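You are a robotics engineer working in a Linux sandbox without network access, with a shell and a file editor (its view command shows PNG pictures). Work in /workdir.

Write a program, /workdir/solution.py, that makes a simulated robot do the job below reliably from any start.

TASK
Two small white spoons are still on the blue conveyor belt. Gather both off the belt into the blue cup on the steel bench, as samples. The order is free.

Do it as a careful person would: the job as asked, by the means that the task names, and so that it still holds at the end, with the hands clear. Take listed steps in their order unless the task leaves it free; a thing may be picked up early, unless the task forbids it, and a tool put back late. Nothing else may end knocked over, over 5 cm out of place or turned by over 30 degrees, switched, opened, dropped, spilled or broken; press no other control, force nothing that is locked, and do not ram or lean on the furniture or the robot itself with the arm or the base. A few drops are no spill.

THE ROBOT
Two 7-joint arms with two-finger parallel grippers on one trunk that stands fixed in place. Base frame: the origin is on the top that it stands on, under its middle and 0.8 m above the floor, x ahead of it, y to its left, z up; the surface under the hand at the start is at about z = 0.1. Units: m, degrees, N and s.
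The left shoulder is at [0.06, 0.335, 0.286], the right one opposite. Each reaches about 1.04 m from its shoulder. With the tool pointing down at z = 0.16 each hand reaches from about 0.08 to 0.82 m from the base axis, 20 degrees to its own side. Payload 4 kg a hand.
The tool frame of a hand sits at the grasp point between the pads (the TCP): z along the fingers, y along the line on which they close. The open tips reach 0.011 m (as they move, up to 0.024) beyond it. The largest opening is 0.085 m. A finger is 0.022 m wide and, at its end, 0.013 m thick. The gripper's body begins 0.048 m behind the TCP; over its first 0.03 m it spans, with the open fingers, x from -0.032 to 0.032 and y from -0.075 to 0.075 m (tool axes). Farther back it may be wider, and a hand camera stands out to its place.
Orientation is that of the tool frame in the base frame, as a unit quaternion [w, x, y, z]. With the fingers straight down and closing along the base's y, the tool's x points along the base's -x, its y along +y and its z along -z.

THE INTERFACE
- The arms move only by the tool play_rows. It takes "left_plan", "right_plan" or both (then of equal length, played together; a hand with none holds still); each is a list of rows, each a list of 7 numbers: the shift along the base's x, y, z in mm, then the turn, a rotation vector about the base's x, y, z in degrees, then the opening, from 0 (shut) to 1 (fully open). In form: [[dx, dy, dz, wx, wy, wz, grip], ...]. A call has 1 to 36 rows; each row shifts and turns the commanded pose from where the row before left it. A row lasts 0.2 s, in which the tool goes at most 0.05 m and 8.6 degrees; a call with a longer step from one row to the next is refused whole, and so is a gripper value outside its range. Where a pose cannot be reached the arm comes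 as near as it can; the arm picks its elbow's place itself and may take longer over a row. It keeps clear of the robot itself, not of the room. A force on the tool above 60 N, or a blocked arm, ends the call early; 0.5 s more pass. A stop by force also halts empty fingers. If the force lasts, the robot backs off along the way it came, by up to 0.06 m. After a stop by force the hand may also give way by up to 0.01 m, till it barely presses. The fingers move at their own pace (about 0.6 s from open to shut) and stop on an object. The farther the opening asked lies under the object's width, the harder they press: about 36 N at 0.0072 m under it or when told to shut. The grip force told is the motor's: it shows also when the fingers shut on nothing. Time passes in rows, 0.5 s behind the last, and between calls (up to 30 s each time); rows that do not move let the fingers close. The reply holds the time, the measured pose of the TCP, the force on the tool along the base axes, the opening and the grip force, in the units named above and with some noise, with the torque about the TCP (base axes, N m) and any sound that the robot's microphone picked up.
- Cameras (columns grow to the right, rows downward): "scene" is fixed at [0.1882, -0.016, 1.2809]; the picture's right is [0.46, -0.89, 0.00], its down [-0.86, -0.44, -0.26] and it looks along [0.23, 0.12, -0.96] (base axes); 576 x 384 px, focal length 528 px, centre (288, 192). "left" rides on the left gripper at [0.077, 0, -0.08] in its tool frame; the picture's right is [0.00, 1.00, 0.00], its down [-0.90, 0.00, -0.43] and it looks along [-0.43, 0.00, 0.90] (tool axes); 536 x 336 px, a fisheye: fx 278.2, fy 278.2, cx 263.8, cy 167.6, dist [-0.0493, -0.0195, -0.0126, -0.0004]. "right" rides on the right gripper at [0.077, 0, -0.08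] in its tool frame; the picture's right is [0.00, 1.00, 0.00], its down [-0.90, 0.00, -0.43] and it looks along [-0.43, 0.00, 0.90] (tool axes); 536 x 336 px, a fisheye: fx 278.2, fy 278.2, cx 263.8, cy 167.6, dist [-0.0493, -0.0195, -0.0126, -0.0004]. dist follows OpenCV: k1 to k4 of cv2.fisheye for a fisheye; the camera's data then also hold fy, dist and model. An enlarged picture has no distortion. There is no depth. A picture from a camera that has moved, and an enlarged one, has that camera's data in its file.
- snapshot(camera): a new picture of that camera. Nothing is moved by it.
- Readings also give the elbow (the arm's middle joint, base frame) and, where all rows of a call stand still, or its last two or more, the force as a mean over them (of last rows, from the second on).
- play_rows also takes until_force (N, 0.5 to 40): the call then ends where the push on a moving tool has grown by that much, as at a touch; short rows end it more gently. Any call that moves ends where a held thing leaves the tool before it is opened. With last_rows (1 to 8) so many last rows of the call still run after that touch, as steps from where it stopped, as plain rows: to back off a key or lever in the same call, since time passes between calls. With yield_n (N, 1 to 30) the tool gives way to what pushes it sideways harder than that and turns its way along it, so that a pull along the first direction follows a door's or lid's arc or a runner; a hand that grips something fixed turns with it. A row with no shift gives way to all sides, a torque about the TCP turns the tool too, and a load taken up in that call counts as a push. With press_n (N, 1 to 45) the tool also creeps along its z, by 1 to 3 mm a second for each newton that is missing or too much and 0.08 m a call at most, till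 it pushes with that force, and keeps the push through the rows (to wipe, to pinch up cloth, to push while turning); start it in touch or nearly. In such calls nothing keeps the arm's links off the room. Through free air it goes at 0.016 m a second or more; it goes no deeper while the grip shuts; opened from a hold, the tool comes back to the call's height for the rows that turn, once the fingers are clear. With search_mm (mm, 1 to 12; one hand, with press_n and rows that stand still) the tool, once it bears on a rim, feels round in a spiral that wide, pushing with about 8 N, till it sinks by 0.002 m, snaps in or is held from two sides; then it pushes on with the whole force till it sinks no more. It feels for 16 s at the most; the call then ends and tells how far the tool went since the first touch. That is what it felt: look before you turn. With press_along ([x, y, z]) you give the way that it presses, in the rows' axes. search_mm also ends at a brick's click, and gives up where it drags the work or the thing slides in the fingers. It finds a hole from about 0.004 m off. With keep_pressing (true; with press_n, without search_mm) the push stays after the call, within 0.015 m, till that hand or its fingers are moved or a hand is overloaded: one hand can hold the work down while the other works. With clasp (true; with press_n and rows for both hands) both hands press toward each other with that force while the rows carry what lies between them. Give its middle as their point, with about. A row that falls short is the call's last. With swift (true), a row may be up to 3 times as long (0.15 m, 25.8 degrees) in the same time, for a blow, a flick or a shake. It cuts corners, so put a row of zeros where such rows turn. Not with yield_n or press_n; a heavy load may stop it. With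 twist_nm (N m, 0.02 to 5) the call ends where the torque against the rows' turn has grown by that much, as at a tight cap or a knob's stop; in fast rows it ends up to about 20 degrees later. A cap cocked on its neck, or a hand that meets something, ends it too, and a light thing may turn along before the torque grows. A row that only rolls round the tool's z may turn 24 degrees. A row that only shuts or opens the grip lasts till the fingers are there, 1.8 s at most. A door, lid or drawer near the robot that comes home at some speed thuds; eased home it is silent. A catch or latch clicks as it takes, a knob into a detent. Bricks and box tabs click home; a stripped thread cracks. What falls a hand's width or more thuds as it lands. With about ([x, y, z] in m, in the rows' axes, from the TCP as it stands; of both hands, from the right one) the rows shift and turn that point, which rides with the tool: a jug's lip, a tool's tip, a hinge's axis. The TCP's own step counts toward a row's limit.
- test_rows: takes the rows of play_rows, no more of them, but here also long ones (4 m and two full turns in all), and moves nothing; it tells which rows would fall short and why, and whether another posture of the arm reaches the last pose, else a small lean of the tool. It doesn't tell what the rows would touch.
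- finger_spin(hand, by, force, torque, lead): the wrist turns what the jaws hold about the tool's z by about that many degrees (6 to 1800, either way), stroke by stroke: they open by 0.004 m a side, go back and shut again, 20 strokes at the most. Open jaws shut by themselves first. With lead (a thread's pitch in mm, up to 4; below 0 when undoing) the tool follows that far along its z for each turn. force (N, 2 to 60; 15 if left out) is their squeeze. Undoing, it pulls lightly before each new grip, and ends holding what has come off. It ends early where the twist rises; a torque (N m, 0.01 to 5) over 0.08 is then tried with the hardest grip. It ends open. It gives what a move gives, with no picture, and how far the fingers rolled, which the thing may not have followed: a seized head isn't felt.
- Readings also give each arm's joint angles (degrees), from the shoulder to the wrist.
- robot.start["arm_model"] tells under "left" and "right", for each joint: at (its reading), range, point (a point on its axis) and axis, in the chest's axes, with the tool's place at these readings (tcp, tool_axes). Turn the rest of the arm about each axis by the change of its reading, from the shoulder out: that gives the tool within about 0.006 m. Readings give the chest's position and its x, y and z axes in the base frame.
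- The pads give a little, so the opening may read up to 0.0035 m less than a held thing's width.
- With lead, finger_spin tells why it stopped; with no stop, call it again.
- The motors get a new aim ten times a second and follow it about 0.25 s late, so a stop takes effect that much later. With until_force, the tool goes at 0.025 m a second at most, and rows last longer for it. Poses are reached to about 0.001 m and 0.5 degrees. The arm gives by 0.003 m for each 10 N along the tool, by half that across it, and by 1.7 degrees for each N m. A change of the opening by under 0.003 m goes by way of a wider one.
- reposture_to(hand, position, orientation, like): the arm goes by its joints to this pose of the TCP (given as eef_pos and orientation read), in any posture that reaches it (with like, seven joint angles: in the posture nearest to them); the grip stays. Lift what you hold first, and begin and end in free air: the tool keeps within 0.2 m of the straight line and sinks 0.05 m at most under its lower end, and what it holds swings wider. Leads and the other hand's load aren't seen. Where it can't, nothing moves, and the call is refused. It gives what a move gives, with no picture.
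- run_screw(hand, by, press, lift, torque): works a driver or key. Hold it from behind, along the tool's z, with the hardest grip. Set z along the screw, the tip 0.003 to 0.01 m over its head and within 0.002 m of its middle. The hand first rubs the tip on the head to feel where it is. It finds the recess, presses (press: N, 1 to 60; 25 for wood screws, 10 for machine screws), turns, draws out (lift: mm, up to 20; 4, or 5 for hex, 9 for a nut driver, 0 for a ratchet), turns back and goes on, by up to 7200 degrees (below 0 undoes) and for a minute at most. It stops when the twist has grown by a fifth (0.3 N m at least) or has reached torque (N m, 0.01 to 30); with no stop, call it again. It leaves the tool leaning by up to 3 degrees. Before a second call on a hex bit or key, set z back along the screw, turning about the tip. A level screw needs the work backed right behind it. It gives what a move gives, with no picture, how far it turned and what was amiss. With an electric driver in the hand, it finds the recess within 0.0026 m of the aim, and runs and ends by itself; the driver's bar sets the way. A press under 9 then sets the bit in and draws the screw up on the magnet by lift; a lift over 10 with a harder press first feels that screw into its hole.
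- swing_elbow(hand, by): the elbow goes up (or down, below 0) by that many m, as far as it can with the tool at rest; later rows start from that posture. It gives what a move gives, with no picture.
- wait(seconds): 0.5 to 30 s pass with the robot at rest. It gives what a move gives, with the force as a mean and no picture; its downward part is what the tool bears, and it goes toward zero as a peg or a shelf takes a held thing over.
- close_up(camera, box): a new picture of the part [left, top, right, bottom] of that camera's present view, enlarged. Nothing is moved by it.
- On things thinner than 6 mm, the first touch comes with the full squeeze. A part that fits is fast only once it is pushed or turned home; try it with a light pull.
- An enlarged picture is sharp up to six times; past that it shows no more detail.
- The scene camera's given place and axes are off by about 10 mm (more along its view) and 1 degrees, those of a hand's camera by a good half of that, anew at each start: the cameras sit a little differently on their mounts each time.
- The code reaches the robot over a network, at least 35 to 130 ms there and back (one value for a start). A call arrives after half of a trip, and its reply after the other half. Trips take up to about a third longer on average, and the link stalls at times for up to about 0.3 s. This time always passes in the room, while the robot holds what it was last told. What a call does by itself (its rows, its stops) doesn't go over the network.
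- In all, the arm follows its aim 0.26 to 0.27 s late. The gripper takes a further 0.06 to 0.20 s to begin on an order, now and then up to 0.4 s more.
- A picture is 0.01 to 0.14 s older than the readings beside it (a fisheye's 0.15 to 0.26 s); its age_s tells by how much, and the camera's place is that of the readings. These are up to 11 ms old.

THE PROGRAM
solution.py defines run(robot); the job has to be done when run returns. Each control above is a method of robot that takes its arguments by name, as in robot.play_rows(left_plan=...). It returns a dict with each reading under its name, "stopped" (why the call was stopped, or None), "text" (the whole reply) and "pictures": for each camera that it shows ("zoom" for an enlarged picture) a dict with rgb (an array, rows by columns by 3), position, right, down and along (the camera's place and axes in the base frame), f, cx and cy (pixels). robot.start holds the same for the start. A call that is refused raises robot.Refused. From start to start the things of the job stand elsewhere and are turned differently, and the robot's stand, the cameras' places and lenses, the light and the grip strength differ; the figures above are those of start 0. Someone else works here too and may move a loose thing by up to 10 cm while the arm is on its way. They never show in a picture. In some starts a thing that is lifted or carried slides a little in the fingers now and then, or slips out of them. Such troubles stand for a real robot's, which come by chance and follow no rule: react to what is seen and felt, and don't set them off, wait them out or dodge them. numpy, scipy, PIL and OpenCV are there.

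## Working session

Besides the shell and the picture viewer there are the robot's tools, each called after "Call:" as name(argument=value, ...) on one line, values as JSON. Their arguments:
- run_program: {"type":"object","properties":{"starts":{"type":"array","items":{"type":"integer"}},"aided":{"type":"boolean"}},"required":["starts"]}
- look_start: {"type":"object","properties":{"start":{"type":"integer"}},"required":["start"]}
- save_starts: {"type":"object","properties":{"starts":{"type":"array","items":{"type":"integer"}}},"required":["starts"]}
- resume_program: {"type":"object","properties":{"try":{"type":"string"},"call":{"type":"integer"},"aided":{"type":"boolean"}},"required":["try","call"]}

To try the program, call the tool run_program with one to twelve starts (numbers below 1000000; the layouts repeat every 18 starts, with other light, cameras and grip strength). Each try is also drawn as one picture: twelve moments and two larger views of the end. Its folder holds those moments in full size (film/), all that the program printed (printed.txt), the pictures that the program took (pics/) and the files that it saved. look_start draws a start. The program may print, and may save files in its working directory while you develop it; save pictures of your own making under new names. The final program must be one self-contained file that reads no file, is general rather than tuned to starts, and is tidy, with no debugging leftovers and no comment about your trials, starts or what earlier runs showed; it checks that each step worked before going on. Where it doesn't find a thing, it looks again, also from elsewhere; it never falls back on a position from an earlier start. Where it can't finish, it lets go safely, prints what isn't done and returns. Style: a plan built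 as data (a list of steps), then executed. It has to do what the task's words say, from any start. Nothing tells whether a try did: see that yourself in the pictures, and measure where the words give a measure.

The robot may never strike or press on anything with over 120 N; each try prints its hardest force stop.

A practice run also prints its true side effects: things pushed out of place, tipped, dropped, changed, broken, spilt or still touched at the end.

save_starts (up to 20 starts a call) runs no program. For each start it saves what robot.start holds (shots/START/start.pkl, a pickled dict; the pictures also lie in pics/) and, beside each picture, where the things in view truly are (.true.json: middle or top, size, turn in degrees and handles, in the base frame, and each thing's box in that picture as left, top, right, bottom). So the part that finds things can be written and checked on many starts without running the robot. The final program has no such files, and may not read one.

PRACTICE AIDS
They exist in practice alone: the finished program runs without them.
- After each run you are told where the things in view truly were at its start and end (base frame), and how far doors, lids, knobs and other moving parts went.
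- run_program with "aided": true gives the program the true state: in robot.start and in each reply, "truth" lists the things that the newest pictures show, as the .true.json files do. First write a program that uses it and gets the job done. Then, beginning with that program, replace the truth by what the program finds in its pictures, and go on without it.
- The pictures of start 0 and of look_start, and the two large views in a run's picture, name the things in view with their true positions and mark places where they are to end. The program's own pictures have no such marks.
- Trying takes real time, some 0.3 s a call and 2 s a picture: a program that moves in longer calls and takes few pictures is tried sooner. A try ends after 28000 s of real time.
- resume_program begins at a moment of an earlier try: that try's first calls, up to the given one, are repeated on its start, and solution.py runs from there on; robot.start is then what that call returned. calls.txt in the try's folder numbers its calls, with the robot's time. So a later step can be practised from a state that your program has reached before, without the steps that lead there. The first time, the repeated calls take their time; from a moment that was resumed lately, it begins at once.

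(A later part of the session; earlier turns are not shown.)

```bash
cd /workdir && ls && wc -l part_*.py && cat build.sh && cat tr2.sh
```

```text
__pycache__
aided1.py
build.sh
clean.py
ed.py
exp3.py
exp4.py
exp5.py
exp6.py
exp7.py
exp_body.py
exp_body2.py
exp_geo.py
exp_head.py
feat.pkl
harness.py
m.png
m2.png
m_left0.png
m_left1.png
m_right0.png
m_right1.png
m_scene0.png
m_scene1.png
m_scene2.png
mont.py
mounts.pkl
part_arm.py
part_job.py
part_station.py
part_vision.py
pics
rep.py
rep2.sh
runs
shots
solution.py
start0
t1.py
t10.py
t11.py
t12.py
t13.py
t14.py
t15.py
t16.py
t17.py
t18.py
t19.py
t2.py
t20.py
t21.py
t22.py
t23.py
t24.py
t3.py
t4.py
t5.py
t6.py
t7.py
t8.py
t9.py
tab.py
tags.py
tr.sh
tr2.sh
tri.py
v2.py
vis.py
xlib.py
  150 part_arm.py
  575 part_job.py
  102 part_station.py
  264 part_vision.py
 1091 total
cat part_vision.py part_arm.py part_station.py part_job.py > clean.py
cat clean.py "$@" > solution.py
python -m py_compile solution.py
# compact trace: no snaps, tests or lead lists
sh tr.sh $1 | grep -vE "snap|test:|^  end (count_cup|grip|carry|release|slide)" | sed -e 's/ leads .*//' -e 's/ j7 .* F / F /' -e 's/  end confirm.*//' | grep -v '^$' | cut -c1-${W:-130} | sed -n "${2:-1},${3:-9999}p"
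```

```bash
cd /workdir && cat part_job.py
```

```text
# ---------------------------------------------------------------- the job

# turn: of the tool from the spoon's axis; shift: toward the bowl; rise: after touching down; lean: toward the bowl.
Grip = namedtuple("Grip", "face_up turn shift opening rise lean most_lean")
GRIPS = [Grip(True, 0, 0.005, 0.043, 0.0015, 0, 5),  # across the bowl
         Grip(True, 90, 0, 0.066, 0.005, 0, 2),  # end to end
         Grip(False, 90, -0.007, 0.061, 0.0055, 2, 2)]  # end to end: face down, the sides give no hold
# With an opening, the fingers straddle the spoon and one pushes it; with none, their tips press on it and drag it.
Slide = namedtuple("Slide", "opening start shift")
SURVEY = [((0.1, -0.17), -35), ((0.25, 0.02), -90), ((0.32, -0.17), -180)]  # camera from the belt's corner, yaw
BENCH_PLACES = [(-0.05, 0.1), (0.15, 0.1), (-0.12, 0.27), (-0.25, 0.13), (-0.22, -0.07), (-0.22, -0.27)]  # likewise
SEARCH_TURNS = (0, 180, 60, -60)  # of the hand, so that each round of a search sees from elsewhere
CARRY_Z = BENCH_Z + 0.095  # low, so that a spoon that slips does not bounce far, yet over the cup's rim
CLEAR_Z = BENCH_Z + 0.23  # over the things between the belt and the robot
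LEAD_SCORE, FAIR_SCORE, SURE_SCORE = 0.35, 0.43, 0.54  # worth a look; proof in two pictures; proof in one


class Hitch(Exception):
    """A step did not work out."""


class HeldUp(Hitch):
    """The hand was held up on its way."""


class Lost(Hitch):
    """Trying again would not help."""


def alike(spoon, other, apart):
    return distance(spoon.xy, other.xy) < apart and abs(wrap(spoon.yaw - other.yaw)) < 10


class Job:
    def __init__(self, robot):
        self.robot, self.arm, self.spare = robot, Arm(robot, "right"), Arm(robot, "left")
        self.mount, self.sightings, self.untouched = np.zeros(6), [], {}
        self.station = self.cup = self.white = self.spoon = self.overhang = self.drop = None
        self.leads = []  # spoons seen outside the cup
        self.trail = []  # places near which a spoon went missing
        self.misses = []  # places where a spoon could not be confirmed or gripped
        self.searches = self.in_cup = 0
        self.parked = self.surveyed = self.belt_clear = self.released = self.cup_in_doubt = False

    @property
    def holding(self):
        return self.arm.opening == 0 and self.arm.width > 0.003

    # ---- moving with care

    def loose(self, but=None):
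        """The cup and the other spoon, as things to keep clear of."""
        discs = [] if self.cup is None else [disc(self.cup, CUP_RADIUS, BENCH_Z + CUP_HEIGHT)]
        others = [lead for lead in self.leads
                  if lead.score > SURE_SCORE and not (but and distance(lead.xy, but.xy) < 0.015)]
        for other in sorted(others, key=lambda lead: -lead.score)[:max(0, SPOON_COUNT - self.in_cup - 1)]:
            discs += [disc(other.xy + along * unit(other.yaw), radius, other.surface + 0.007)
                      for along, radius in ((0.014, 0.011), (0, 0.012), (-0.018, 0.007))]
        return discs

    def move(self, waypoints, may_stop=False, **options):
        """Move the working hand and notice a slip. Tells whether it got there, if it may stop on the way."""
        start, held = self.arm.pose, self.holding
        arrived = self.arm.move(waypoints, **options)
        if held and self.arm.opening == 0 and not self.holding:
            way = subdivide([start, *waypoints], 0.01, 999)[:, :2]
            behind = way[:distance(way, self.arm.pose[:2]).argmin() + 1][::-1]
            self.note_missing(behind)
            self.cup_in_doubt = distance(behind[0], self.cup) < 0.15
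            raise Hitch("the spoon slipped out of the fingers")
        if not (arrived or may_stop):
            raise HeldUp(f"the hand did not get there ({self.arm.reply['stopped'] or 'out of reach'})")
        return arrived

    def feel(self, goal):
        """Go slowly toward the goal and stop at a light touch. Gives how far short of it the hand is."""
        self.move([goal], may_stop=True, step=0.003, until_force=3)
        return self.arm.pose[2] - goal[2]

    def work_free(self):
        """Where the robot itself bars the way straight up, lift the hand on the steepest slant that is free."""
        start, hand = self.arm.pose, hand_points(self.arm.width, self.holding)
        top = stretched(at_least(start, CLEAR_Z))
        if self.station is None or self.arm.can_reach(subdivide([start, top], 0.01, 8)[1:]):
            return
        for aside, heading in product((0.04, 0.08, 0.14), (-45, -90, 0)):
            way = subdivide([start, top + aside * np.pad(unit(heading), (0, 4))], 0.01, 8)[1:]
            if (self.station.floor(way, hand, 0.003, self.loose()) <= way[:, 2])[2:].all() and self.arm.can_reach(way):
                self.move(way[-1:], may_stop=True, step=0.005, until_force=5)
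                return

    def way_to(self, goal, onward=()):
        """Waypoints up, across and down to the goal, or None if the arm cannot go there and on by these shifts."""
        if distance(goal[:2], self.station.corner + DOOR_EDGE) < FOREARM_ROOM:
            return None
        goal, start = self.arm.unwound(goal), self.arm.pose
        hand = hand_points(FULL_OPENING, self.holding)
        cruise = self.station.floor(subdivide([upright(start), goal], 0.02, 10), hand, 0.035, self.loose()).max()
        top = at_least(start, cruise)
        way = [stretched(p) for p in ((start + top) / 2, upright(top), at_least(goal, cruise), goal)]
        return way if self.arm.can_reach([*way, *(way[-1] + shift for shift in onward)]) else None

    def travel(self, way, opening):
        """Follow a way. The fingers move only up in the clear, and the hand feels its way down between things."""
        goal = way[3]
        near = self.station.floor(goal, hand_points(opening, False), 0.015, self.loose(self.spoon), goal[2] - 0.045)[0]
        tight = near > goal[2] or goal[2] < CARRY_Z
        if opening == self.arm.opening and not tight:
            self.move(way)
            return
        if way[1][2] > self.arm.pose[2] + 0.005:
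            self.move(way[:2])
        self.move(way[2:3], opening=opening)
        self.move(way[3:], **({"step": 0.005, "until_force": 5} if tight else {}))

    # ---- looking

    def snapshot(self, camera="right"):
        picture = self.robot.snapshot(camera=camera)["pictures"][camera]
        return View(picture, self.mount) if camera == "right" else View(picture)

    def look(self, xy, camera_z, yaw, ahead=0.015):
        """A picture from above a place, which lies that far ahead of the camera; at the nearest yaw that works."""
        self.work_free()
        options = []
        for turn in range(-150, 181, 30):
            p = pose(xy + (CAMERA_OFFSET - ahead) * unit(yaw + turn), camera_z - CAMERA_HEIGHT, yaw + turn)
            p = at_least(p, self.station.floor(p, hand_points(FULL_OPENING, self.holding), 0.035, self.loose())[0])
            options.append((abs(turn) + 8 * distance(stretched(p)[4:], 0) + 5000 * cramp(p), p))
        for _, p in sorted(options, key=lambda option: option[0]):
            if way := self.way_to(p):
                try:
                    self.travel(way, 0 if self.holding else FULL_OPENING)
                except HeldUp as reason:
                    print(f"looking from where the hand stopped, as {reason}")
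                return self.snapshot()
        return None

    def scan(self, view, centre, surfaces, radius=0.14):
        """Note the spoons that a view shows round a place, on open parts of these surfaces."""
        places = grid(centre - radius, centre + radius, 0.001)
        found = []
        for surface in surfaces:
            allowed = self.station.height(places, z=surface) == surface
            if self.cup is not None and surface < BELT_Z:
                self.follow_cup(view, 0.85, 0.01)
                allowed &= distance(places, self.cup) > CUP_RADIUS
            if allowed.any():
                found += [spoon._replace(score=spoon.score * likeness(view, spoon))
                          for spoon in find_spoons(view, places, allowed, surface, 0.45)]
        found = [spoon for spoon in found if spoon.score > LEAD_SCORE and not self.station.hides(spoon, view.origin)]
        for spoon in found:
            if all(distance(spoon.xy, lead.xy) > 0.022 or spoon.score > lead.score for lead in self.leads):
                self.leads = [spoon, *(lead for lead in self.leads if distance(spoon.xy, lead.xy) > 0.022)]
        return found

    def learn_mount(self, view, spoons):
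        """Spoons that have lain still between pictures tell how the camera sits on the hand."""
        for spoon in spoons:
            if spoon.surface == BELT_Z and spoon.score > 0.78 and distance(spoon.xy, view.origin[:2]) < 0.22:
                number = next((n for n, old in self.untouched.items() if alike(old, spoon, 0.025)), len(self.sightings))
                self.untouched[number] = spoon
                self.sightings.append((number, view, spoon))
        if self.sightings:
            self.mount = calibrate(self.sightings)

    def follow_cup(self, view, least_share, least_move=0.0):
        """Update the cup's place from a view. Tells whether the view shows it."""
        for xy, share in find_cups(view, self.cup - 0.2, self.cup + 0.2, 0.3):
            if share >= least_share:
                if distance(xy, self.cup) > least_move:
                    self.cup = xy
                return True
        return False

    def cup_places(self):
        if self.cup is not None:
            yield self.cup
        yield from (xy for xy, share in find_cups(self.snapshot("scene"), (-0.3, -0.9), (0.8, 0.9)) if share > 0.6)
        yield from self.station.corner + BENCH_PLACES

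    def look_into_cup(self):
        """A view from straight above the cup, searched for if need be."""
        for place in self.cup_places():
            for _ in range(3):
                view = self.look(place, BENCH_Z + 0.29, LANE_YAW)
                cups = [xy for xy, share in find_cups(view, place - 0.25, place + 0.25) if share > 0.6] if view else []
                if not cups:
                    break
                self.cup = cups[0]
                if distance(self.cup, place) < 0.025:
                    return view
                place = self.cup
        raise Hitch("the blue cup was not found")

    def look_over_belt(self, turn=0):
        views = []
        for place, yaw in SURVEY:
            if view := self.look(self.station.corner + place, BELT_Z + 0.28, yaw + turn, ahead=0):
                self.learn_mount(view, self.scan(view, self.station.corner + (0.27, -0.17), [BELT_Z], 0.3))
                views.append(view)
        return views

    def note_missing(self, places):
        fresh = []
        for place in places:
            if all(distance(place, other) > 0.09 for other in fresh):
                fresh.append(place)
        self.trail = fresh + [place for place in self.trail if distance(fresh, place).min() > 0.06]

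    def misses_at(self, spoon):
        return sum(distance(spoon.xy, place) < 0.02 for place in self.misses)

    def confirm(self, lead):
        """Look at a spoon from close above, and make it the one to work on if it is there."""
        if lead.surface < BELT_Z and distance(lead.xy, self.cup) < 0.25:
            self.look_into_cup()  # the hand is to work beside the cup, which may have been moved
        options = self.grip_options(lead)
        yaw = (options[0][1][3] if options else LANE_YAW) + 50 * self.misses_at(lead)
        overhung = self.station.height(lead.xy, 0.015) > BELT_Z  # then it shows only from the side
        ahead = 0.03 if lead.surface == BELT_Z else 0.13 if overhung else 0.05
        view = self.look(lead.xy, lead.surface + 0.18, yaw, ahead)
        self.leads = [other for other in self.leads if distance(other.xy, lead.xy) > 0.05]
        found = self.scan(view, lead.xy, [lead.surface]) if view else []
        self.learn_mount(view, found)
        for spoon in found:
            needed = FAIR_SCORE if alike(spoon, lead, 0.008) and lead.score > FAIR_SCORE else SURE_SCORE
            if spoon.score > needed and distance(spoon.xy, lead.xy) < 0.035:
                self.spoon = fit_spoon(View(view.picture, self.mount), spoon.xy, spoon.yaw, spoon.surface, spoon.score)
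                self.leads = [self.spoon, *(other for other in self.leads if distance(other.xy, spoon.xy) > 0.022)]
                return True
        self.misses += [lead.xy] * 3
        if lead.score > SURE_SCORE:
            self.note_missing([lead.xy])
        return False

    # ---- choosing how to take a spoon

    def grip_options(self, spoon, margin=0.006, face_up=None, loose=None):
        """(grip, pose at touchdown) for the grips that there is room for, the best first."""
        options, loose = [], self.loose(spoon) if loose is None else loose
        for rank, grip in enumerate(GRIPS):
            if grip.face_up != (spoon.face_up if face_up is None else face_up):
                continue
            xy, z = spoon.xy + grip.shift * unit(spoon.yaw), spoon.surface + tip_reach(grip.opening)
            for flip in (0, 180):
                poses = np.array([stretched(pose(xy, z, spoon.yaw + grip.turn + flip + skew)) for skew in (0, -10, 10)])
                floors = self.station.floor(poses, hand_points(grip.opening, False), margin, loose, spoon.surface)
                fitting = poses[(floors <= z) & (distance(poses[:, 4:], 0) <= grip.most_lean)]
                options += [(200 * rank + abs(wrap(p[3] - LANE_YAW)), grip, p) for p in fitting[:1]]
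        return [option[1:] for option in sorted(options, key=lambda option: option[0])]

    def troubles_along(self, spoon, lengths):
        """By heading, after each length that the spoon is free to slide: how far it is from being fit to grip."""
        loose, level = self.loose(spoon), BELT_Z if spoon.surface == BELT_Z else BENCH_Z
        targets = self.station.open_places(spoon.xy, level, loose)
        troubles = {}
        for heading in range(0, 360, 15):
            track = spoon.xy + lengths[:, None] * unit(heading)
            under = self.station.height(track[:, None] + 0.011 * unit(np.arange(0, 360, 45)).T, 0, loose, spoon.surface)
            free = np.cumprod(((level <= under) & (under <= spoon.surface)).all(1)) > 0
            troubles[heading] = np.array([
                0 if handy(xy) and self.grip_options(spoon._replace(xy=xy, surface=top), 0.012, loose=loose)
                else 0.03 + distance(xy, targets).min(initial=1) for xy, top in zip(track[free], under[free].max(1))])
        return troubles, 0.03 + distance(spoon.xy, targets).min(initial=1)

    def slide_options(self, spoon):
        """Slides that bring a spoon to where a grip fits, or nearer to it; the best first."""
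        loose, lengths = self.loose(spoon), np.arange(0.015, 0.2, 0.015)
        troubles, present = self.troubles_along(spoon, lengths)
        options = []

< truncated lines 275-277 >
..., yaw, lean, opening)
            if opening and abs(start[4:] @ unit(yaw + 90)) > 3:
                return

            def fits(shifts, beneath=not opening):
                return self.station.floor(start + shifts, hand, 0.004, loose, spoon.surface, beneath) <= start[2]

            if not fits(0).all():
                return
            for heading in headings:
                left = troubles[heading % 360][:most]
                if left.min(initial=9) < present - 0.01:
                    shifts = (lengths[:len(left), None] + 0.012) * np.pad(unit(heading), (0, 4))
                    free = (np.cumprod(fits(shifts)) > 0) & fits(shifts, beneath=False)
                    costs = np.where(free & (left < present - 0.01), left + 0.1 * lengths[:len(left)], 9)
                    if costs.min() < 9:
                        extra = penalty + 0.0006 * distance(lean, 0) + 0.00005 * abs(wrap(yaw - LANE_YAW))
                        options.append((costs.min() + extra, Slide(opening, start, shifts[costs.argmin()])))

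        for yaw, tilt in product(range(0, 360, 15), (0, -15, 15, -30, 30)):
            span = 2 * np.abs(turned(OUTLINE, spoon.yaw) @ unit(yaw + 90)).max()
            consider(spoon.xy, span + 0.014, yaw, tilt * unit(yaw), (yaw - 90, yaw + 90), len(lengths), 0)
        leans = [(0, 0), *(size * unit(way) for size in (15, 28, 40, 50) for way in range(0, 360, 30))]
        for along, yaw, lean in product((0, 0.012, -0.012), range(0, 360, 30), leans):
            consider(spoon.xy + along * unit(spoon.yaw), 0, yaw, lean, range(0, 360, 30), 2,
                     2 * abs(along) + (-0.3 if self.misses_at(spoon) % 2 else 0.03))
        return [slide for _, slide in sorted(options, key=lambda option: option[0])]

    def carry_path(self, goal):
        """Waypoints along the lane, each as low as the things under the hand allow."""
        start = self.arm.pose
        corners = [pose(xy, start[2], goal[3]) for xy in self.station.route(start[:2], goal[:2])]
        poses = np.array([stretched(p) for p in subdivide([start, *corners], 0.042, 7.5)])
        hand, loose = hand_points(self.arm.width, True), self.loose()
        legs = [self.station.floor(np.linspace(a, b, 4), hand, 0.012, loose).max() for a, b in zip(poses, poses[1:])]
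        floors = np.maximum(np.maximum([legs[0], *legs], [*legs, legs[-1]]), CARRY_Z)
        apart = np.abs(np.subtract.outer(np.arange(len(poses)), np.arange(len(poses))))
        poses[:, 2] = (floors - 0.024 * apart).max(1)
        poses = [stretched(p) for p in poses]
        return poses if poses[0][2] > start[2] + 0.01 else poses[1:]

    def drop_poses(self):
        """Poses with the spoon in the cup's mouth, the roomiest first. Wide-set fingers stay above the rim."""
        width = self.arm.width
        z = BENCH_Z + CUP_HEIGHT + tip_reach(width) + (0.004 if width > 0.03 else -0.008)
        poses = np.array([stretched(pose(self.cup - turned(self.overhang, yaw), z, yaw))
                          for yaw in LANE_YAW + np.array(sorted(range(-180, 180, 15), key=abs))])
        opened = hand_points(width + 0.007, False)
        poses[:, 2] = np.maximum(z, self.station.floor(poses, opened, 0.005, surface=BENCH_Z))
        return sorted(map(self.arm.unwound, poses), key=lambda p: (round(p[2] / 0.015), round(cramp(p) / 0.01)))

    # ---- steps

    def park_spare_arm(self):
        start = self.spare.pose
        for z, (radius, azimuth) in product((0.42, 0.36), ((0.38, 50), (0.45, 45), (0.45, 30))):
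            yaw = start[3] + azimuth - self.spare.azimuth(start)
            way = [stretched(at_least(start, z), "left"), pose(SHOULDER["left"] + radius * unit(azimuth), z, yaw)]
            if self.spare.can_reach(way):
                self.parked = self.spare.move(way)
                return
        raise Hitch("no place to park was in reach")

    def locate_belt(self):
        views = [*map(View, self.robot.start["pictures"].values()), self.snapshot("scene")]
        for y in (-0.15, -0.45, 0.05):
            if find_belt(views):
                break
            self.move([at_least(self.arm.pose, 0.36), stretched(pose((0.4, y), 0.36, -20))])
            views.append(self.snapshot())
        if not (belt := find_belt(views)):
            raise Hitch("the blue belt was not found")
        self.station = Station(belt)

    def survey_belt(self):
        views = self.look_over_belt()
        if not (belt := find_belt([View(view.picture, self.mount) for view in views])):
            raise Hitch("the hand camera did not show the belt")
        self.surveyed = distance(self.station.corner, (belt.near, belt.left)) < 0.08
        self.station = Station(belt)

    def find_cup(self):
        view = self.look_into_cup()
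        self.white = white_in_cup(view, self.cup)

    def count_cup(self):
        """After a release, or a slip near the cup: see whether there is one more spoon in it."""
        if not self.cup_in_doubt:
            return
        view = self.look_into_cup()
        white = white_in_cup(view, self.cup)
        beside = [spoon for spoon in self.scan(view, self.cup, [BENCH_Z]) if spoon.score > SURE_SCORE]
        if white > self.white + 0.3 or (self.released and white > 0.5 and not beside):
            self.in_cup += 1
            self.trail = [place for place in self.trail if distance(place, self.cup) > 0.03]
        elif self.released:
            self.note_missing([self.cup])
        self.white, self.released, self.cup_in_doubt = white, False, False

    def confirm_a_lead(self, least):
        """Check the leads with at least this score, till one proves to be a spoon."""
        for _ in range(5):
            leads = [lead for lead in self.leads
                     if lead.score > least and self.misses_at(lead) <= 3 + 2 * self.searches]
            leads.sort(key=lambda lead: (self.misses_at(lead) // 2, not self.grip_options(lead, 0.015), -lead.score))
            if leads and self.confirm(leads[0]):
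                return True
        return False

    def search(self, places, turn):
        for place in places:
            if view := self.look(place, 0.31, LANE_YAW + turn, ahead=0.06):
                self.scan(view, place, [BELT_Z, BEAM_Z, BENCH_Z], 0.15)
            if self.confirm_a_lead(FAIR_SCORE):
                return True
        return False

    def find_spoon(self):
        """Go to a spoon already seen; else search where one went missing, then the belt, then the bench."""
        if self.holding or self.confirm_a_lead(SURE_SCORE):
            return
        if self.searches >= len(SEARCH_TURNS):
            raise Lost("no spoon that the hand can get at was found")
        turn = SEARCH_TURNS[self.searches]
        if self.search(self.trail[:8], turn):
            return
        self.look_over_belt(turn / 2)
        if not (self.confirm_a_lead(FAIR_SCORE) or self.search(self.station.corner + BENCH_PLACES, turn)
                or self.confirm_a_lead(LEAD_SCORE)):
            self.searches, self.cup_in_doubt = self.searches + 1, True
            raise Hitch("no spoon was found outside the cup")

    def slide_spoon(self):
        spoon = self.spoon
        slides = self.slide_options(spoon)
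        self.misses.append(spoon.xy)
        for slide in slides[:60]:
            up, entry = raised(np.zeros(6), 0.015), slide.shift * (slide.opening == 0)
            loop = np.array([np.zeros(6), -up, slide.shift - up, slide.shift])
            if way := self.way_to(slide.start + up + entry, loop - entry):
                break
        else:
            raise Hitch("the spoon lies where the fingers cannot get at it")
        self.travel(way, slide.opening)
        self.untouched = {}
        if entry.any():  # in from the side, where the drag will end, as something may hang over the spoon
            self.move([way[-1] - entry], step=0.005, until_force=3)
        if not 0.003 < self.feel(raised(way[-1] - entry, -0.025)) < (0.0145 if slide.opening else 0.02):
            raise Hitch("the fingertips did not land where the spoon lies")
        start = self.arm.pose
        if slide.opening:
            self.move([raised(start, 0.001)])
            self.move([raised(start, 0.001) + slide.shift], may_stop=True, step=0.005, until_force=8)
        else:
            self.move([start + slide.shift], may_stop=True, step=0.005, press_n=4)
        moved = spoon._replace(xy=spoon.xy + 0.85 * (self.arm.pose - start)[:2])
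        self.move([raised(self.arm.pose, 0.015)], step=0.01)
        self.leads = [moved if lead is spoon else lead for lead in self.leads]
        self.note_missing([moved.xy, spoon.xy])
        if not self.confirm(moved):
            raise Hitch("the spoon did not slide along with the fingers")

    def make_room(self):
        """Slide the spoon toward the open for as long as no grip fits where it lies."""
        for _ in range(4):
            if self.holding or self.grip_options(self.spoon):
                return
            self.slide_spoon()
        raise Hitch("there is no room yet to grip the spoon")

    def lies_between_fingers(self, spoon):
        places = grid(spoon.xy - 0.04, spoon.xy + 0.04, 0.001)
        found = find_spoons(self.snapshot(), places, distance(places, spoon.xy) < 0.006, spoon.surface, 0.4)
        return any(alike(other, spoon, 0.007) for other in found)

    def grip_spoon(self):
        if self.holding:
            return
        spoon, failed = self.spoon, self.misses_at(self.spoon)
        options = self.grip_options(spoon)
        if failed:
            options = [*options, *self.grip_options(spoon, face_up=not spoon.face_up)[:1]]
            options = [*options[failed // 2 % len(options):], *options]
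        for grip, touchdown in options:
            if way := self.way_to(raised(touchdown, 0.015)):
                break
        else:
            self.misses.append(spoon.xy)
            raise Hitch("no grip on the spoon was in reach")
        self.travel(way, grip.opening)
        if not self.lies_between_fingers(spoon):
            if not self.confirm(spoon) or distance(self.spoon.xy, spoon.xy) > 0.004:
                raise Hitch("the spoon is no longer where it was")
            self.travel([self.arm.pose, self.arm.pose, *way[2:]], grip.opening)
        touchdown[3], self.untouched = way[-1][3], {}
        self.misses.append(spoon.xy)
        if not 0.003 < self.feel(raised(touchdown, -0.01)) < 0.0145:
            raise Hitch("the fingers did not land beside the spoon")
        z = np.clip(touchdown[2], self.arm.pose[2] - 0.0015, self.arm.pose[2] + 0.0005)
        self.move([pose(touchdown[:2], z + grip.rise, touchdown[3], touchdown[4:] + grip.lean * unit(spoon.yaw))])
        self.move([self.arm.pose], opening=0)
        self.overhang = turned(spoon.xy - touchdown[:2], -touchdown[3])
        if not self.holding:
            raise Hitch("the fingers shut on nothing")
        self.move([stretched(raised(self.arm.pose, 0.02))], step=0.01)
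        self.leads = [lead for lead in self.leads if distance(lead.xy, spoon.xy) > 0.015]

    def carry_spoon(self):
        """Bring the spoon over the cup, wherever the cup stands by then."""
        for _ in range(4):
            for self.drop in self.drop_poses():
                path = self.carry_path(self.drop)
                if self.arm.can_reach([*path[::2], path[-1], self.drop]):
                    break
            else:
                raise Hitch("the cup was not in reach")
            self.move(path)
            if self.cup_stays(0.5):
                return
        raise Hitch("the hand did not come over the cup")

    def cup_stays(self, least_share):
        """See whether the cup is still under the hand, and aim the drop at where it shows."""
        before = self.cup
        if not self.follow_cup(self.snapshot(), least_share):
            self.move([at_least(self.arm.pose, CARRY_Z)])
            self.look_into_cup()
            return False
        self.drop[:2] += self.cup - before
        return distance(self.cup, before) < 0.008

    def release_spoon(self):
        above = self.arm.pose
        if self.feel(self.drop) > 0.025 or not self.cup_stays(0.45):
            self.move([at_least(self.arm.pose, above[2])])
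            raise Hitch("the spoon was not over the cup's opening")
        self.released = self.cup_in_doubt = True
        self.move([self.arm.pose], opening=self.arm.width + 0.007)
        self.move([at_least(raised(self.arm.pose, 0.02), above[2])], step=0.02)

    def check_belt(self):
        self.leads, self.misses = [], []
        self.belt_clear = len(self.look_over_belt()) > 1 and not self.confirm_a_lead(FAIR_SCORE)

    def stand_down(self):
        """Lay a spoon that is still held on the open belt, and lift the hand clear."""
        if self.holding:
            place = pose(self.station.corner + (0.15, -0.17), BELT_Z + 0.04, LANE_YAW)
            self.move(self.way_to(place) or [self.arm.pose], may_stop=True)
            self.feel(raised(self.arm.pose, -0.2))
            self.move([self.arm.pose], may_stop=True, opening=self.arm.width + 0.01)
        self.work_free()
        self.move([stretched(at_least(self.arm.pose, 0.28))], may_stop=True)


# ---------------------------------------------------------------- the plan

Stage = namedtuple("Stage", "aim steps met tries")


def make_plan(job):
    gather = [job.count_cup, job.find_spoon, job.make_room, job.grip_spoon, job.carry_spoon, job.release_spoon,
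              job.count_cup]
    return [
        Stage("park the left arm", [job.park_spare_arm], lambda: job.parked, 3),
        Stage("find the belt", [job.locate_belt], lambda: job.station is not None, 2),
        Stage("survey the belt", [job.survey_belt], lambda: job.surveyed, 3),
        Stage("find the cup", [job.find_cup], lambda: job.white is not None, 3),
        *(Stage(f"put spoon {n} in the cup", gather, lambda n=n: job.in_cup >= n, 24)
          for n in range(1, SPOON_COUNT + 1)),
        Stage("see that no spoon is left on the belt", [job.check_belt, *gather], lambda: job.belt_clear, 4),
    ]


def execute(plan, hitches):
    """Work through the stages, starting a stage afresh after a hitch. Gives the aims that were not met."""
    for index, stage in enumerate(plan):
        for _ in range(stage.tries):
            try:
                for step in stage.steps:
                    if not stage.met():
                        step()
            except hitches as hitch:
                print(f"{stage.aim}: {hitch}")
                if isinstance(hitch, Lost):
                    break
        if not stage.met():
            return [left.aim for left in plan[index:]]
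    return []


def run(robot):
    job, hitches = Job(robot), (Hitch, robot.Refused)
    undone = execute(make_plan(job), hitches)
    try:
        job.stand_down()
    except hitches as hitch:
        undone.append(f"lift the hand clear ({hitch})")
    print("Not done: " + "; ".join(undone) if undone else "Both spoons are in the cup and the belt is clear.")
```

```bash
cd /workdir && cat part_station.py && sed -n 268,282p part_job.py
```

```text
# ---------------------------------------------------------------- the station

BEAM_Z = 0.03
# The conveyor and what stands round it, from the belt's near left corner: x from, to, y from, to, top.
FITTINGS = {
    "belt and frame": (-0.02, 1.2, -0.36, 0.012, BELT_Z),
    "wheel and encoder": (-0.005, 0.06, -0.02, 0.046, 0.165),
    "encoder arm": (0.06, 0.202, -0.003, 0.041, 0.14),
    "left bracket": (0.1, 0.153, -0.03, 0.01, 0.127),
    "right bracket": (0.1, 0.153, -0.36, -0.317, 0.127),
    "end guard": (-0.088, -0.02, -0.38, 0.024, 0.125),
    "catch tray": (-0.135, 0, -0.365, 0.01, 0.05),
    "valve block": (0.073, 0.158, 0.155, 0.247, 0.057),
    "valve outlet": (0.098, 0.12, 0.135, 0.16, 0.04),
    "valve plug": (0.158, 0.195, 0.222, 0.24, 0.035),
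    "hoses": (0.07, 0.16, 0.247, 0.3, 0.17),
    "side wall and cable tray": (0.06, 1.2, 0.285, 0.36, 0.21),
    "valve post": (0.06, 1.2, 0.36, 0.75, 0.27),
    "tub": (-0.04, 0.06, 0.25, 0.37, 0.062),
    "scale, sample tray and small things": (-0.6, 0.06, 0.37, 0.9, 0.05),
    "cross beam": (0.247, 0.335, 0, 0.29, BEAM_Z),
    "gusset, low end": (0.305, 0.32, 0.135, 0.2, 0.08),
    "gusset, high end": (0.305, 0.32, 0.2, 0.29, 0.14),
    "pushers": (0.39, 1.2, 0.02, 0.14, 0.12),
    "pusher cables": (0.41, 1.2, 0.14, 0.29, 0.19),
    "dish, switch box and cables": (-0.16, 1.2, -0.8, -0.4, 0.19),
}
UNDERSIDES = {"wheel and encoder": 0.08, "encoder arm": 0.08}  # of those that hang over the bench
DOOR_EDGE, FOREARM_ROOM = (0.32, -0.475), 0.13  # a tall cabinet door stands open beside the belt
# The way off the belt and round its end, which never leads over the chute, and the usual yaw of the hand on it.
LANE = [(0.135, -0.06), (0.025, 0.135), (-0.14, 0.135), (-0.21, 0.05), (-0.21, -0.3)]
LANE_YAW = -90


class Station:
    """What the hand has to keep clear of, as rows of x from, to, y from, to, top, corner radius and underside."""

    def __init__(self, belt):
        self.belt, self.corner = belt, np.array([belt.near, belt.left])
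        self.blocks = np.array([(*block, 0, UNDERSIDES.get(name, -np.inf)) for name, block in FITTINGS.items()])
        self.blocks[:, :4] += np.repeat(self.corner, 2)
        self.lane = self.corner + LANE

    @staticmethod
    def gaps(xy, blocks):
        x, y = xy[..., :1], xy[..., 1:2]
        return np.hypot(x - np.clip(x, blocks[:, 0], blocks[:, 1]),
                        y - np.clip(y, blocks[:, 2], blocks[:, 3])) - blocks[:, 5]

    def height(self, xy, margin=0.0, loose=(), z=np.inf):
        """The top of the highest thing within the margin of each place, but for those that hang wholly over z."""
        blocks = np.array([*self.blocks, *loose])
        near = (self.gaps(np.asarray(xy), blocks) <= margin) & (blocks[:, 6] <= np.expand_dims(z, -1))
        return np.where(near, blocks[:, 4], BENCH_Z).max(-1)

    def hides(self, spoon, camera):
        """Whether a fitting stands in the line of sight to a spoon."""
        line = np.linspace([*spoon.xy, spoon.surface + 0.004], camera, 80)
        return (self.height(line[:, :2], 0.003, z=line[:, 2]) > line[:, 2]).any()

    def floor(self, poses, hand, margin, loose=(), surface=-1.0, beneath=False):
        """The lowest z of each pose at which the hand stays a margin off all that rises over the surface.

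        With beneath, what hangs over a part of the hand does not count for that part.
        """
        poses = np.atleast_2d(poses)
        offsets = np.einsum("nij,mj->nmi", rotation(poses).as_matrix(), hand)
        points = poses[:, None, :3] + offsets
        tops = self.height(points[..., :2], margin, loose, points[..., 2] if beneath else np.inf)
        return np.where(tops > surface + 0.002, tops + margin - offsets[..., 2], -1).max(1)

    def open_places(self, around, level, loose):
        """Places on the belt or the bench, within easy reach, that have room for a grip at any yaw."""
        places = grid(around - 0.35, around + 0.35, 0.01).reshape(-1, 2)
        blocks = np.array([block for block in (*self.blocks, *loose) if block[4] > level + 0.002])
        roomy = (self.gaps(places, blocks) > np.where(blocks[:, 4] - level < 0.035, 0.06, 0.09)).all(1)
        backed = (self.height(places[:, None] + 0.05 * unit(np.arange(0, 360, 90)).T) == level).all(1)
        return places[roomy & backed & handy(places)]

    def route(self, start, goal):
        """The corners of the way from start to goal along the lane."""
        lengths = np.concatenate([[0], np.cumsum(distance(self.lane[1:], self.lane[:-1]))])
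        marks = np.arange(0, lengths[-1], 0.005)
        points = np.column_stack([np.interp(marks, lengths, values) for values in self.lane.T])
        enter, leave = distance(points, start).argmin(), distance(points, goal).argmin()
        if start[0] > self.belt.near and start[1] < self.belt.left:
            return [*self.lane[lengths < marks[leave] - 0.03], goal]
        if enter > leave:
            return [*self.lane[(lengths < marks[enter] - 0.03) & (lengths > marks[leave] + 0.03)][::-1], goal]
        return [*self.lane[(lengths > marks[enter] + 0.01) & (lengths < marks[leave] - 0.03)], goal]


def handy(places):
    """Whether an upright right hand gets to these places with ease, away from the robot's middle post."""
    radius = distance(places, SHOULDER["right"])
    return (NEAR_REACH + 0.05 < radius) & (radius < FAR_REACH - 0.02) & (distance(places, 0) > 0.12)


def disc(xy, radius, top):
    return (xy[0], xy[0], xy[1], xy[1], top, radius, -np.inf)

    def slide_options(self, spoon):
        """Slides that bring a spoon to where a grip fits, or nearer to it; the best first."""
        loose, lengths = self.loose(spoon), np.arange(0.015, 0.2, 0.015)
        troubles, present = self.troubles_along(spoon, lengths)
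        options = []

        def consider(xy, opening, yaw, lean, headings, most, penalty):
            hand = hand_points(opening, False)
            start = set_down(xy, spoon.surface + (0 if opening else 0.006), yaw, lean, opening)
            if opening and abs(start[4:] @ unit(yaw + 90)) > 3:
                return

            def fits(shifts, beneath=not opening):
                return self.station.floor(start + shifts, hand, 0.004, loose, spoon.surface, beneath) <= start[2]
```

```bash
cd /workdir && cat part_arm.py && cat harness.py exp7.py
```

```text
# ---------------------------------------------------------------- moving

SHOULDER = {"left": np.array([0.06, 0.335]), "right": np.array([0.06, -0.335])}
NEAR_REACH, FAR_REACH = 0.18, 0.72  # of an upright hand, from its shoulder
BASE_ROOM = 0.08  # round the left arm's base; any nearer, and its shoulder bars the right hand's way up
FULL_OPENING = 0.085
CAMERA_OFFSET, CAMERA_HEIGHT = 0.077, 0.08
WRIST_LIMIT = 165
POINTING_DOWN = Rotation.from_euler("y", 180, degrees=True)


def pose(xy, z, yaw, lean=(0, 0)):
    """A tool pose. The camera is opposite the yaw; the fingers lean from plumb along the vector lean."""
    return np.array([*xy, z, yaw, *lean], float)


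def rotation(poses):
    yaw, lean = poses[..., 3:4], poses[..., 4:]
    return (Rotation.from_rotvec(at_height(turned(lean, -90), 0), degrees=True)
            * Rotation.from_rotvec(yaw * [0, 0, 1], degrees=True) * POINTING_DOWN)


def raised(p, height):
    return p + [0, 0, height, 0, 0, 0]


def at_least(p, z):
    return raised(p, max(0, z - p[2]))


def upright(p):
    return pose(p[:2], p[2], p[3])


def stretched(p, side="right"):
    """The pose p, with the hand leaning as far as it must to reach there: outward if far, inward if near."""
    out = p[:2] - SHOULDER[side]
    radius, way = np.linalg.norm(out), unit(bearing(out))
    outward = np.clip(p[4:] @ way, (radius - FAR_REACH + 0.82 * p[2] ** 2) / 0.0055, (radius - NEAR_REACH) / 0.0055)
    return pose(p[:2], p[2], p[3], p[4:] + way * (outward - p[4:] @ way))


def subdivide(waypoints, step, turn):
    """Poses along the straight legs between waypoints, at most step and turn apart."""
    poses = [waypoints[0]]
    for goal in waypoints[1:]:
        change = goal - poses[-1]
        count = max(1, np.linalg.norm(change[:3]) / step, np.linalg.norm(change[3:]) / turn)
        poses += list(np.linspace(poses[-1], goal, int(np.ceil(count)) + 1)[1:])
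    return np.array(poses)


def tip_reach(width):
    """How far the fingertips stand beyond the tool's grasp point at this opening."""
    return np.interp(width, [0, 0.04, 0.061, 0.068, 0.085], [0.024, 0.0225, 0.0192, 0.017, 0.011])


def set_down(xy, z, yaw, lean, width):
    """The pose at which the low part of the fingertips is round this place."""
    p = stretched(pose(xy, z + tip_reach(width), yaw, lean))
    outside = width / 2 + 0.013
    tips = rotation(p).apply(list(product((-0.011, 0.011), (-outside, outside), [tip_reach(width)])))
    low = tips[:, 2].min()
    return pose(xy - np.average(tips[:, :2], 0, np.exp((low - tips[:, 2]) / 0.008)), z - low, yaw, p[4:])


def hand_points(width, loaded):
    """Points that fill the hand's bulk, in the tool frame."""
    tip = tip_reach(width)
    boxes = [(-0.011, 0.011, width / 2 + 0.013, tip, -0.017),  # fingers
             (-0.013, 0.013, width / 2 + 0.031, -0.017, -0.037),  # knuckles
             (-0.018, 0.018, 0.075, -0.037, -0.1),  # links
             (-0.053, 0.097, 0.018, -0.082, -0.125),  # camera and connector
             (-0.038, 0.038, 0.038, -0.1, -0.13),  # body
             (-0.038, 0.08, 0.05, -0.13, -0.18)]  # wrist
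    if loaded:
        boxes.append((-0.028, 0.028, 0.028, tip + 0.01, tip))
    return np.array([point for x0, x1, y, z0, z1 in boxes for point in product(
        *(np.linspace(a, b, int(np.ceil(abs(b - a) / 0.028)) + 1) for a, b in ((x0, x1), (-y, y), (z0, z1))))])


def cramp(p):
    """How far the hand at pose p reaches into the room round the left arm's base."""
    bulk = p[:2] + rotation(p).apply(hand_points(FULL_OPENING, False))[:, :2]
    return max(0, BASE_ROOM - distance(bulk, SHOULDER["left"]).min())


class Arm:
    """One hand: its latest readings, and waypoints turned into rows."""

    def __init__(self, robot, side):
        self.robot, self.side, self.reply = robot, side, robot.start
        self.opening = FULL_OPENING
        self.pose = self.measured(0)

    def reading(self, name):
        return self.reply[f"{self.side}_{name}"]

    @property
    def width(self):
        return self.reading("width")

    def measured(self, near_yaw):
        w, x, y, z = self.reading("orientation")
        actual = Rotation.from_quat([x, y, z, w])
        fingers = actual.apply([0, 0, 1])
        lean = unit(bearing(fingers)) * np.degrees(np.arccos(np.clip(-fingers[2], -1, 1)))
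        roll = (rotation(pose((0, 0), 0, near_yaw, lean)).inv() * actual).as_rotvec(degrees=True)[2]
        return np.array([*self.reading("eef_pos"), near_yaw - roll, *lean])

    def azimuth(self, p):
        return bearing(p[:2] - SHOULDER[self.side])

    def wrist_angle(self, p):
        """About what the last joint would read at pose p."""
        return self.reading("joint angles")[6] + p[3] - self.pose[3] - self.azimuth(p) + self.azimuth(self.pose)

    def unwound(self, p):
        """The pose p with the whole turns of yaw that keep the wrist in its range."""
        wrist = self.wrist_angle(p)
        return p + [0, 0, 0, wrap(wrist) - wrist, 0, 0]

    def rows(self, waypoints, step, turn):
        poses = subdivide([self.pose, *waypoints], step, turn)
        turns = (rotation(poses[1:]) * rotation(poses[:-1]).inv()).as_rotvec(degrees=True)
        grips = np.full(len(turns), self.opening / FULL_OPENING)
        return np.column_stack([1000 * np.diff(poses[:, :3], axis=0), turns, grips]).tolist()

    def can_reach(self, waypoints):
        if abs(self.wrist_angle(waypoints[-1])) > WRIST_LIMIT:
            return False
        reply = self.robot.test_rows(**{f"{self.side}_plan": self.rows(waypoints, 0.15, 40)[:36]})
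        return "every row is in reach" in reply["text"]

    def move(self, waypoints, opening=None, step=0.049, **options):
        """Go through the waypoints and come to rest. Tells whether the hand got to the last one."""
        if opening is not None:
            self.opening = min(opening, FULL_OPENING)
        goal = waypoints[-1]
        rows = self.rows([*waypoints, goal, goal], step, 8.2)
        near_yaw = (self.pose[3] + goal[3]) / 2
        for first in range(0, len(rows), 36):
            self.reply = self.robot.play_rows(**{f"{self.side}_plan": rows[first:first + 36]}, **options)
            if self.reply["stopped"]:
                break
        self.pose = self.measured(near_yaw)
        return (not self.reply["stopped"] and distance(self.pose[:3], goal[:3]) < 0.01
                and distance(self.pose[3:], goal[3:]) < 6)


# ================= development harness (not part of the final program)
import pickle, time, traceback
_run = run
class _Spy:
    def __init__(s, robot): s.r = robot; s.start = robot.start; s.Refused = robot.Refused; s.log = [("start", robot.start, None)]; s.last = robot.start; s.f = open("trace.txt", "w"); s.tag = ""
    def say(s, *a): print(*a, file=s.f, flush=True)
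    def test_rows(s, **k):
        r = s.r.test_rows(**k)
        if "every row" not in r["text"]: s.say("   test:", r["text"][:200].replace("\n", " "))
        return r
    def play_rows(s, **k):
        k = MEDDLE(s, k)
        r = s.last = s.r.play_rows(**k); h = "right" if "right_plan" in k else "left"
        s.say(f"   {r['time_s']} {h[0]} n{len(k[h+'_plan'])}", r[h+"_eef_pos"], "w", r[h+"_width"], "j7", r[h+"_joint angles"][6], "F", r[h+"_force"], {a: b for a, b in k.items() if "plan" not in a} or "", (r["stopped"] or "")[:70], *[l for l in r["text"].split("\n") if l.startswith("heard")])
        return r
    def snapshot(s, **k):
        r = s.r.snapshot(**k); s.log.append((s.tag, r, s.last)); s.say("   snap", len(s.log) - 1, k["camera"], [(t["centre"], t["yaw"], t["tilt"]) for t in r.get("truth", []) if t["name"] in ("plastic spoon", "sample cup")] or ""); return r
def MEDDLE(s, k): return k
def run(robot):
    np.set_printoptions(precision=4, suppress=True, linewidth=200)
    spy = _Spy(robot)
    def wrap_step(name):
        f = getattr(Job, name)
        def g(job, *a):
            spy.tag = name; spy.say(name, *[(np.round(l.xy,3),round(l.yaw),l.surface,round(float(l.score),2)) for l in a]); t = time.process_time(); spy.job = job
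            try: return f(job, *a)
            except Hitch as e: spy.say("  HITCH", e); raise
            finally: (name in ("count_cup","make_room") and time.process_time()-t<0.05) or name=="find_spoon" or spy.say("  end", name, f"cpu {time.process_time()-t:.1f}", "leads", ["%.3f %.3f %d z%g %s %.2f" % (*l.xy, l.yaw, l.surface, "U" if l.face_up else "D", l.score) for l in job.leads], "cup", job.cup, "white", job.white and round(job.white, 2), "in", job.in_cup, *((np.round(job.station.belt,3), job.mount) if name in ("survey_belt",) else ()))
        setattr(Job, name, g)
    for n in "park_spare_arm locate_belt survey_belt find_cup count_cup find_spoon confirm slide_spoon grip_spoon carry_spoon release_spoon check_belt stand_down".split(): wrap_step(n)
    try: _run(spy)
    except Exception: spy.say(traceback.format_exc()); raise
    finally: pickle.dump(spy.log, open("log.pkl", "wb"))

# ---- practice only: lay the spoon under the encoder, count recoveries
import builtins
def print(*a, **k):
    if "file" in k: builtins.print(*a, **k)
SPOON_COUNT = 1
_places = [(0.016, 0.04), (0.1, 0.045), (-0.02, 0.04)]
_st = dict(); _ev = open("drops.txt", "w")
_carry, _plan = Job.carry_spoon, make_plan
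def make_plan(job): return [s._replace(tries=40) if "put" in s.aim else s for s in _plan(job)][:-1]
def carry_spoon(job):
    s = job.robot; rel = job.arm.pose[:2] - job.station.corner
    if _st.get("open"): print("   recovered at", np.round(rel, 3), "t", s.last["time_s"], file=_ev, flush=True); _st["open"] = False
    if not _places: return _carry(job)
    at = _places.pop(0); job.misses = []
    for sl in job.slide_options(Spoon(job.station.corner + at, 90, 0.0, False, 0.8, 1)):
        if abs(sl.start[4:] @ unit(sl.start[3] + 90)) > 12: continue
        if way := job.way_to(raised(sl.start + sl.shift * 1.3, 0.012), [-sl.shift * 1.3]): break
    else: print("no way", at, file=_ev, flush=True); raise Hitch("no way")
    job.move(way[:3]); job.move(way[3:], step=0.02); job.move([way[-1] - sl.shift * 1.3], may_stop=True, step=0.005, until_force=3)
    job.snapshot()
    job.move([job.arm.pose], opening=job.arm.width + 0.012); job.move([way[-1]], step=0.005, may_stop=True)
    job.trail = [job.station.corner + (0.06, 0.07), job.station.corner + (0.11, 0)]; job.leads = []; job.searches = 0
    print("drop at", at, "t", s.last["time_s"], file=_ev, flush=True); _st["open"] = True; _st["see"] = job.station.corner
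    raise Hitch("laid down")
Job.carry_spoon = carry_spoon
_look = Job.look_over_belt
Job.look_over_belt = lambda job, turn=0: [] if _st.get("open") else _look(job, turn)
_scan = Job.scan
Job.scan = lambda job, view, centre, surfaces, radius=0.14: _scan(job, view, centre, [x for x in surfaces if x < BELT_Z or not _st.get("open")], radius)
_snap = _Spy.snapshot
def snapshot(s, **k):
    r = _snap(s, **k)
    if _st.get("open"):
        now = [(np.round(np.array(t["centre"]) - [*_st["see"], 0], 3).tolist(), t["yaw"], t["tilt"]) for t in r.get("truth", []) if t["name"] == "plastic spoon" and t["centre"][2] < 0.09]
        if now != _st.get("was"): print("      ", s.tag, now, file=_ev, flush=True)
        _st["was"] = now
    return r
_Spy.snapshot = snapshot
```

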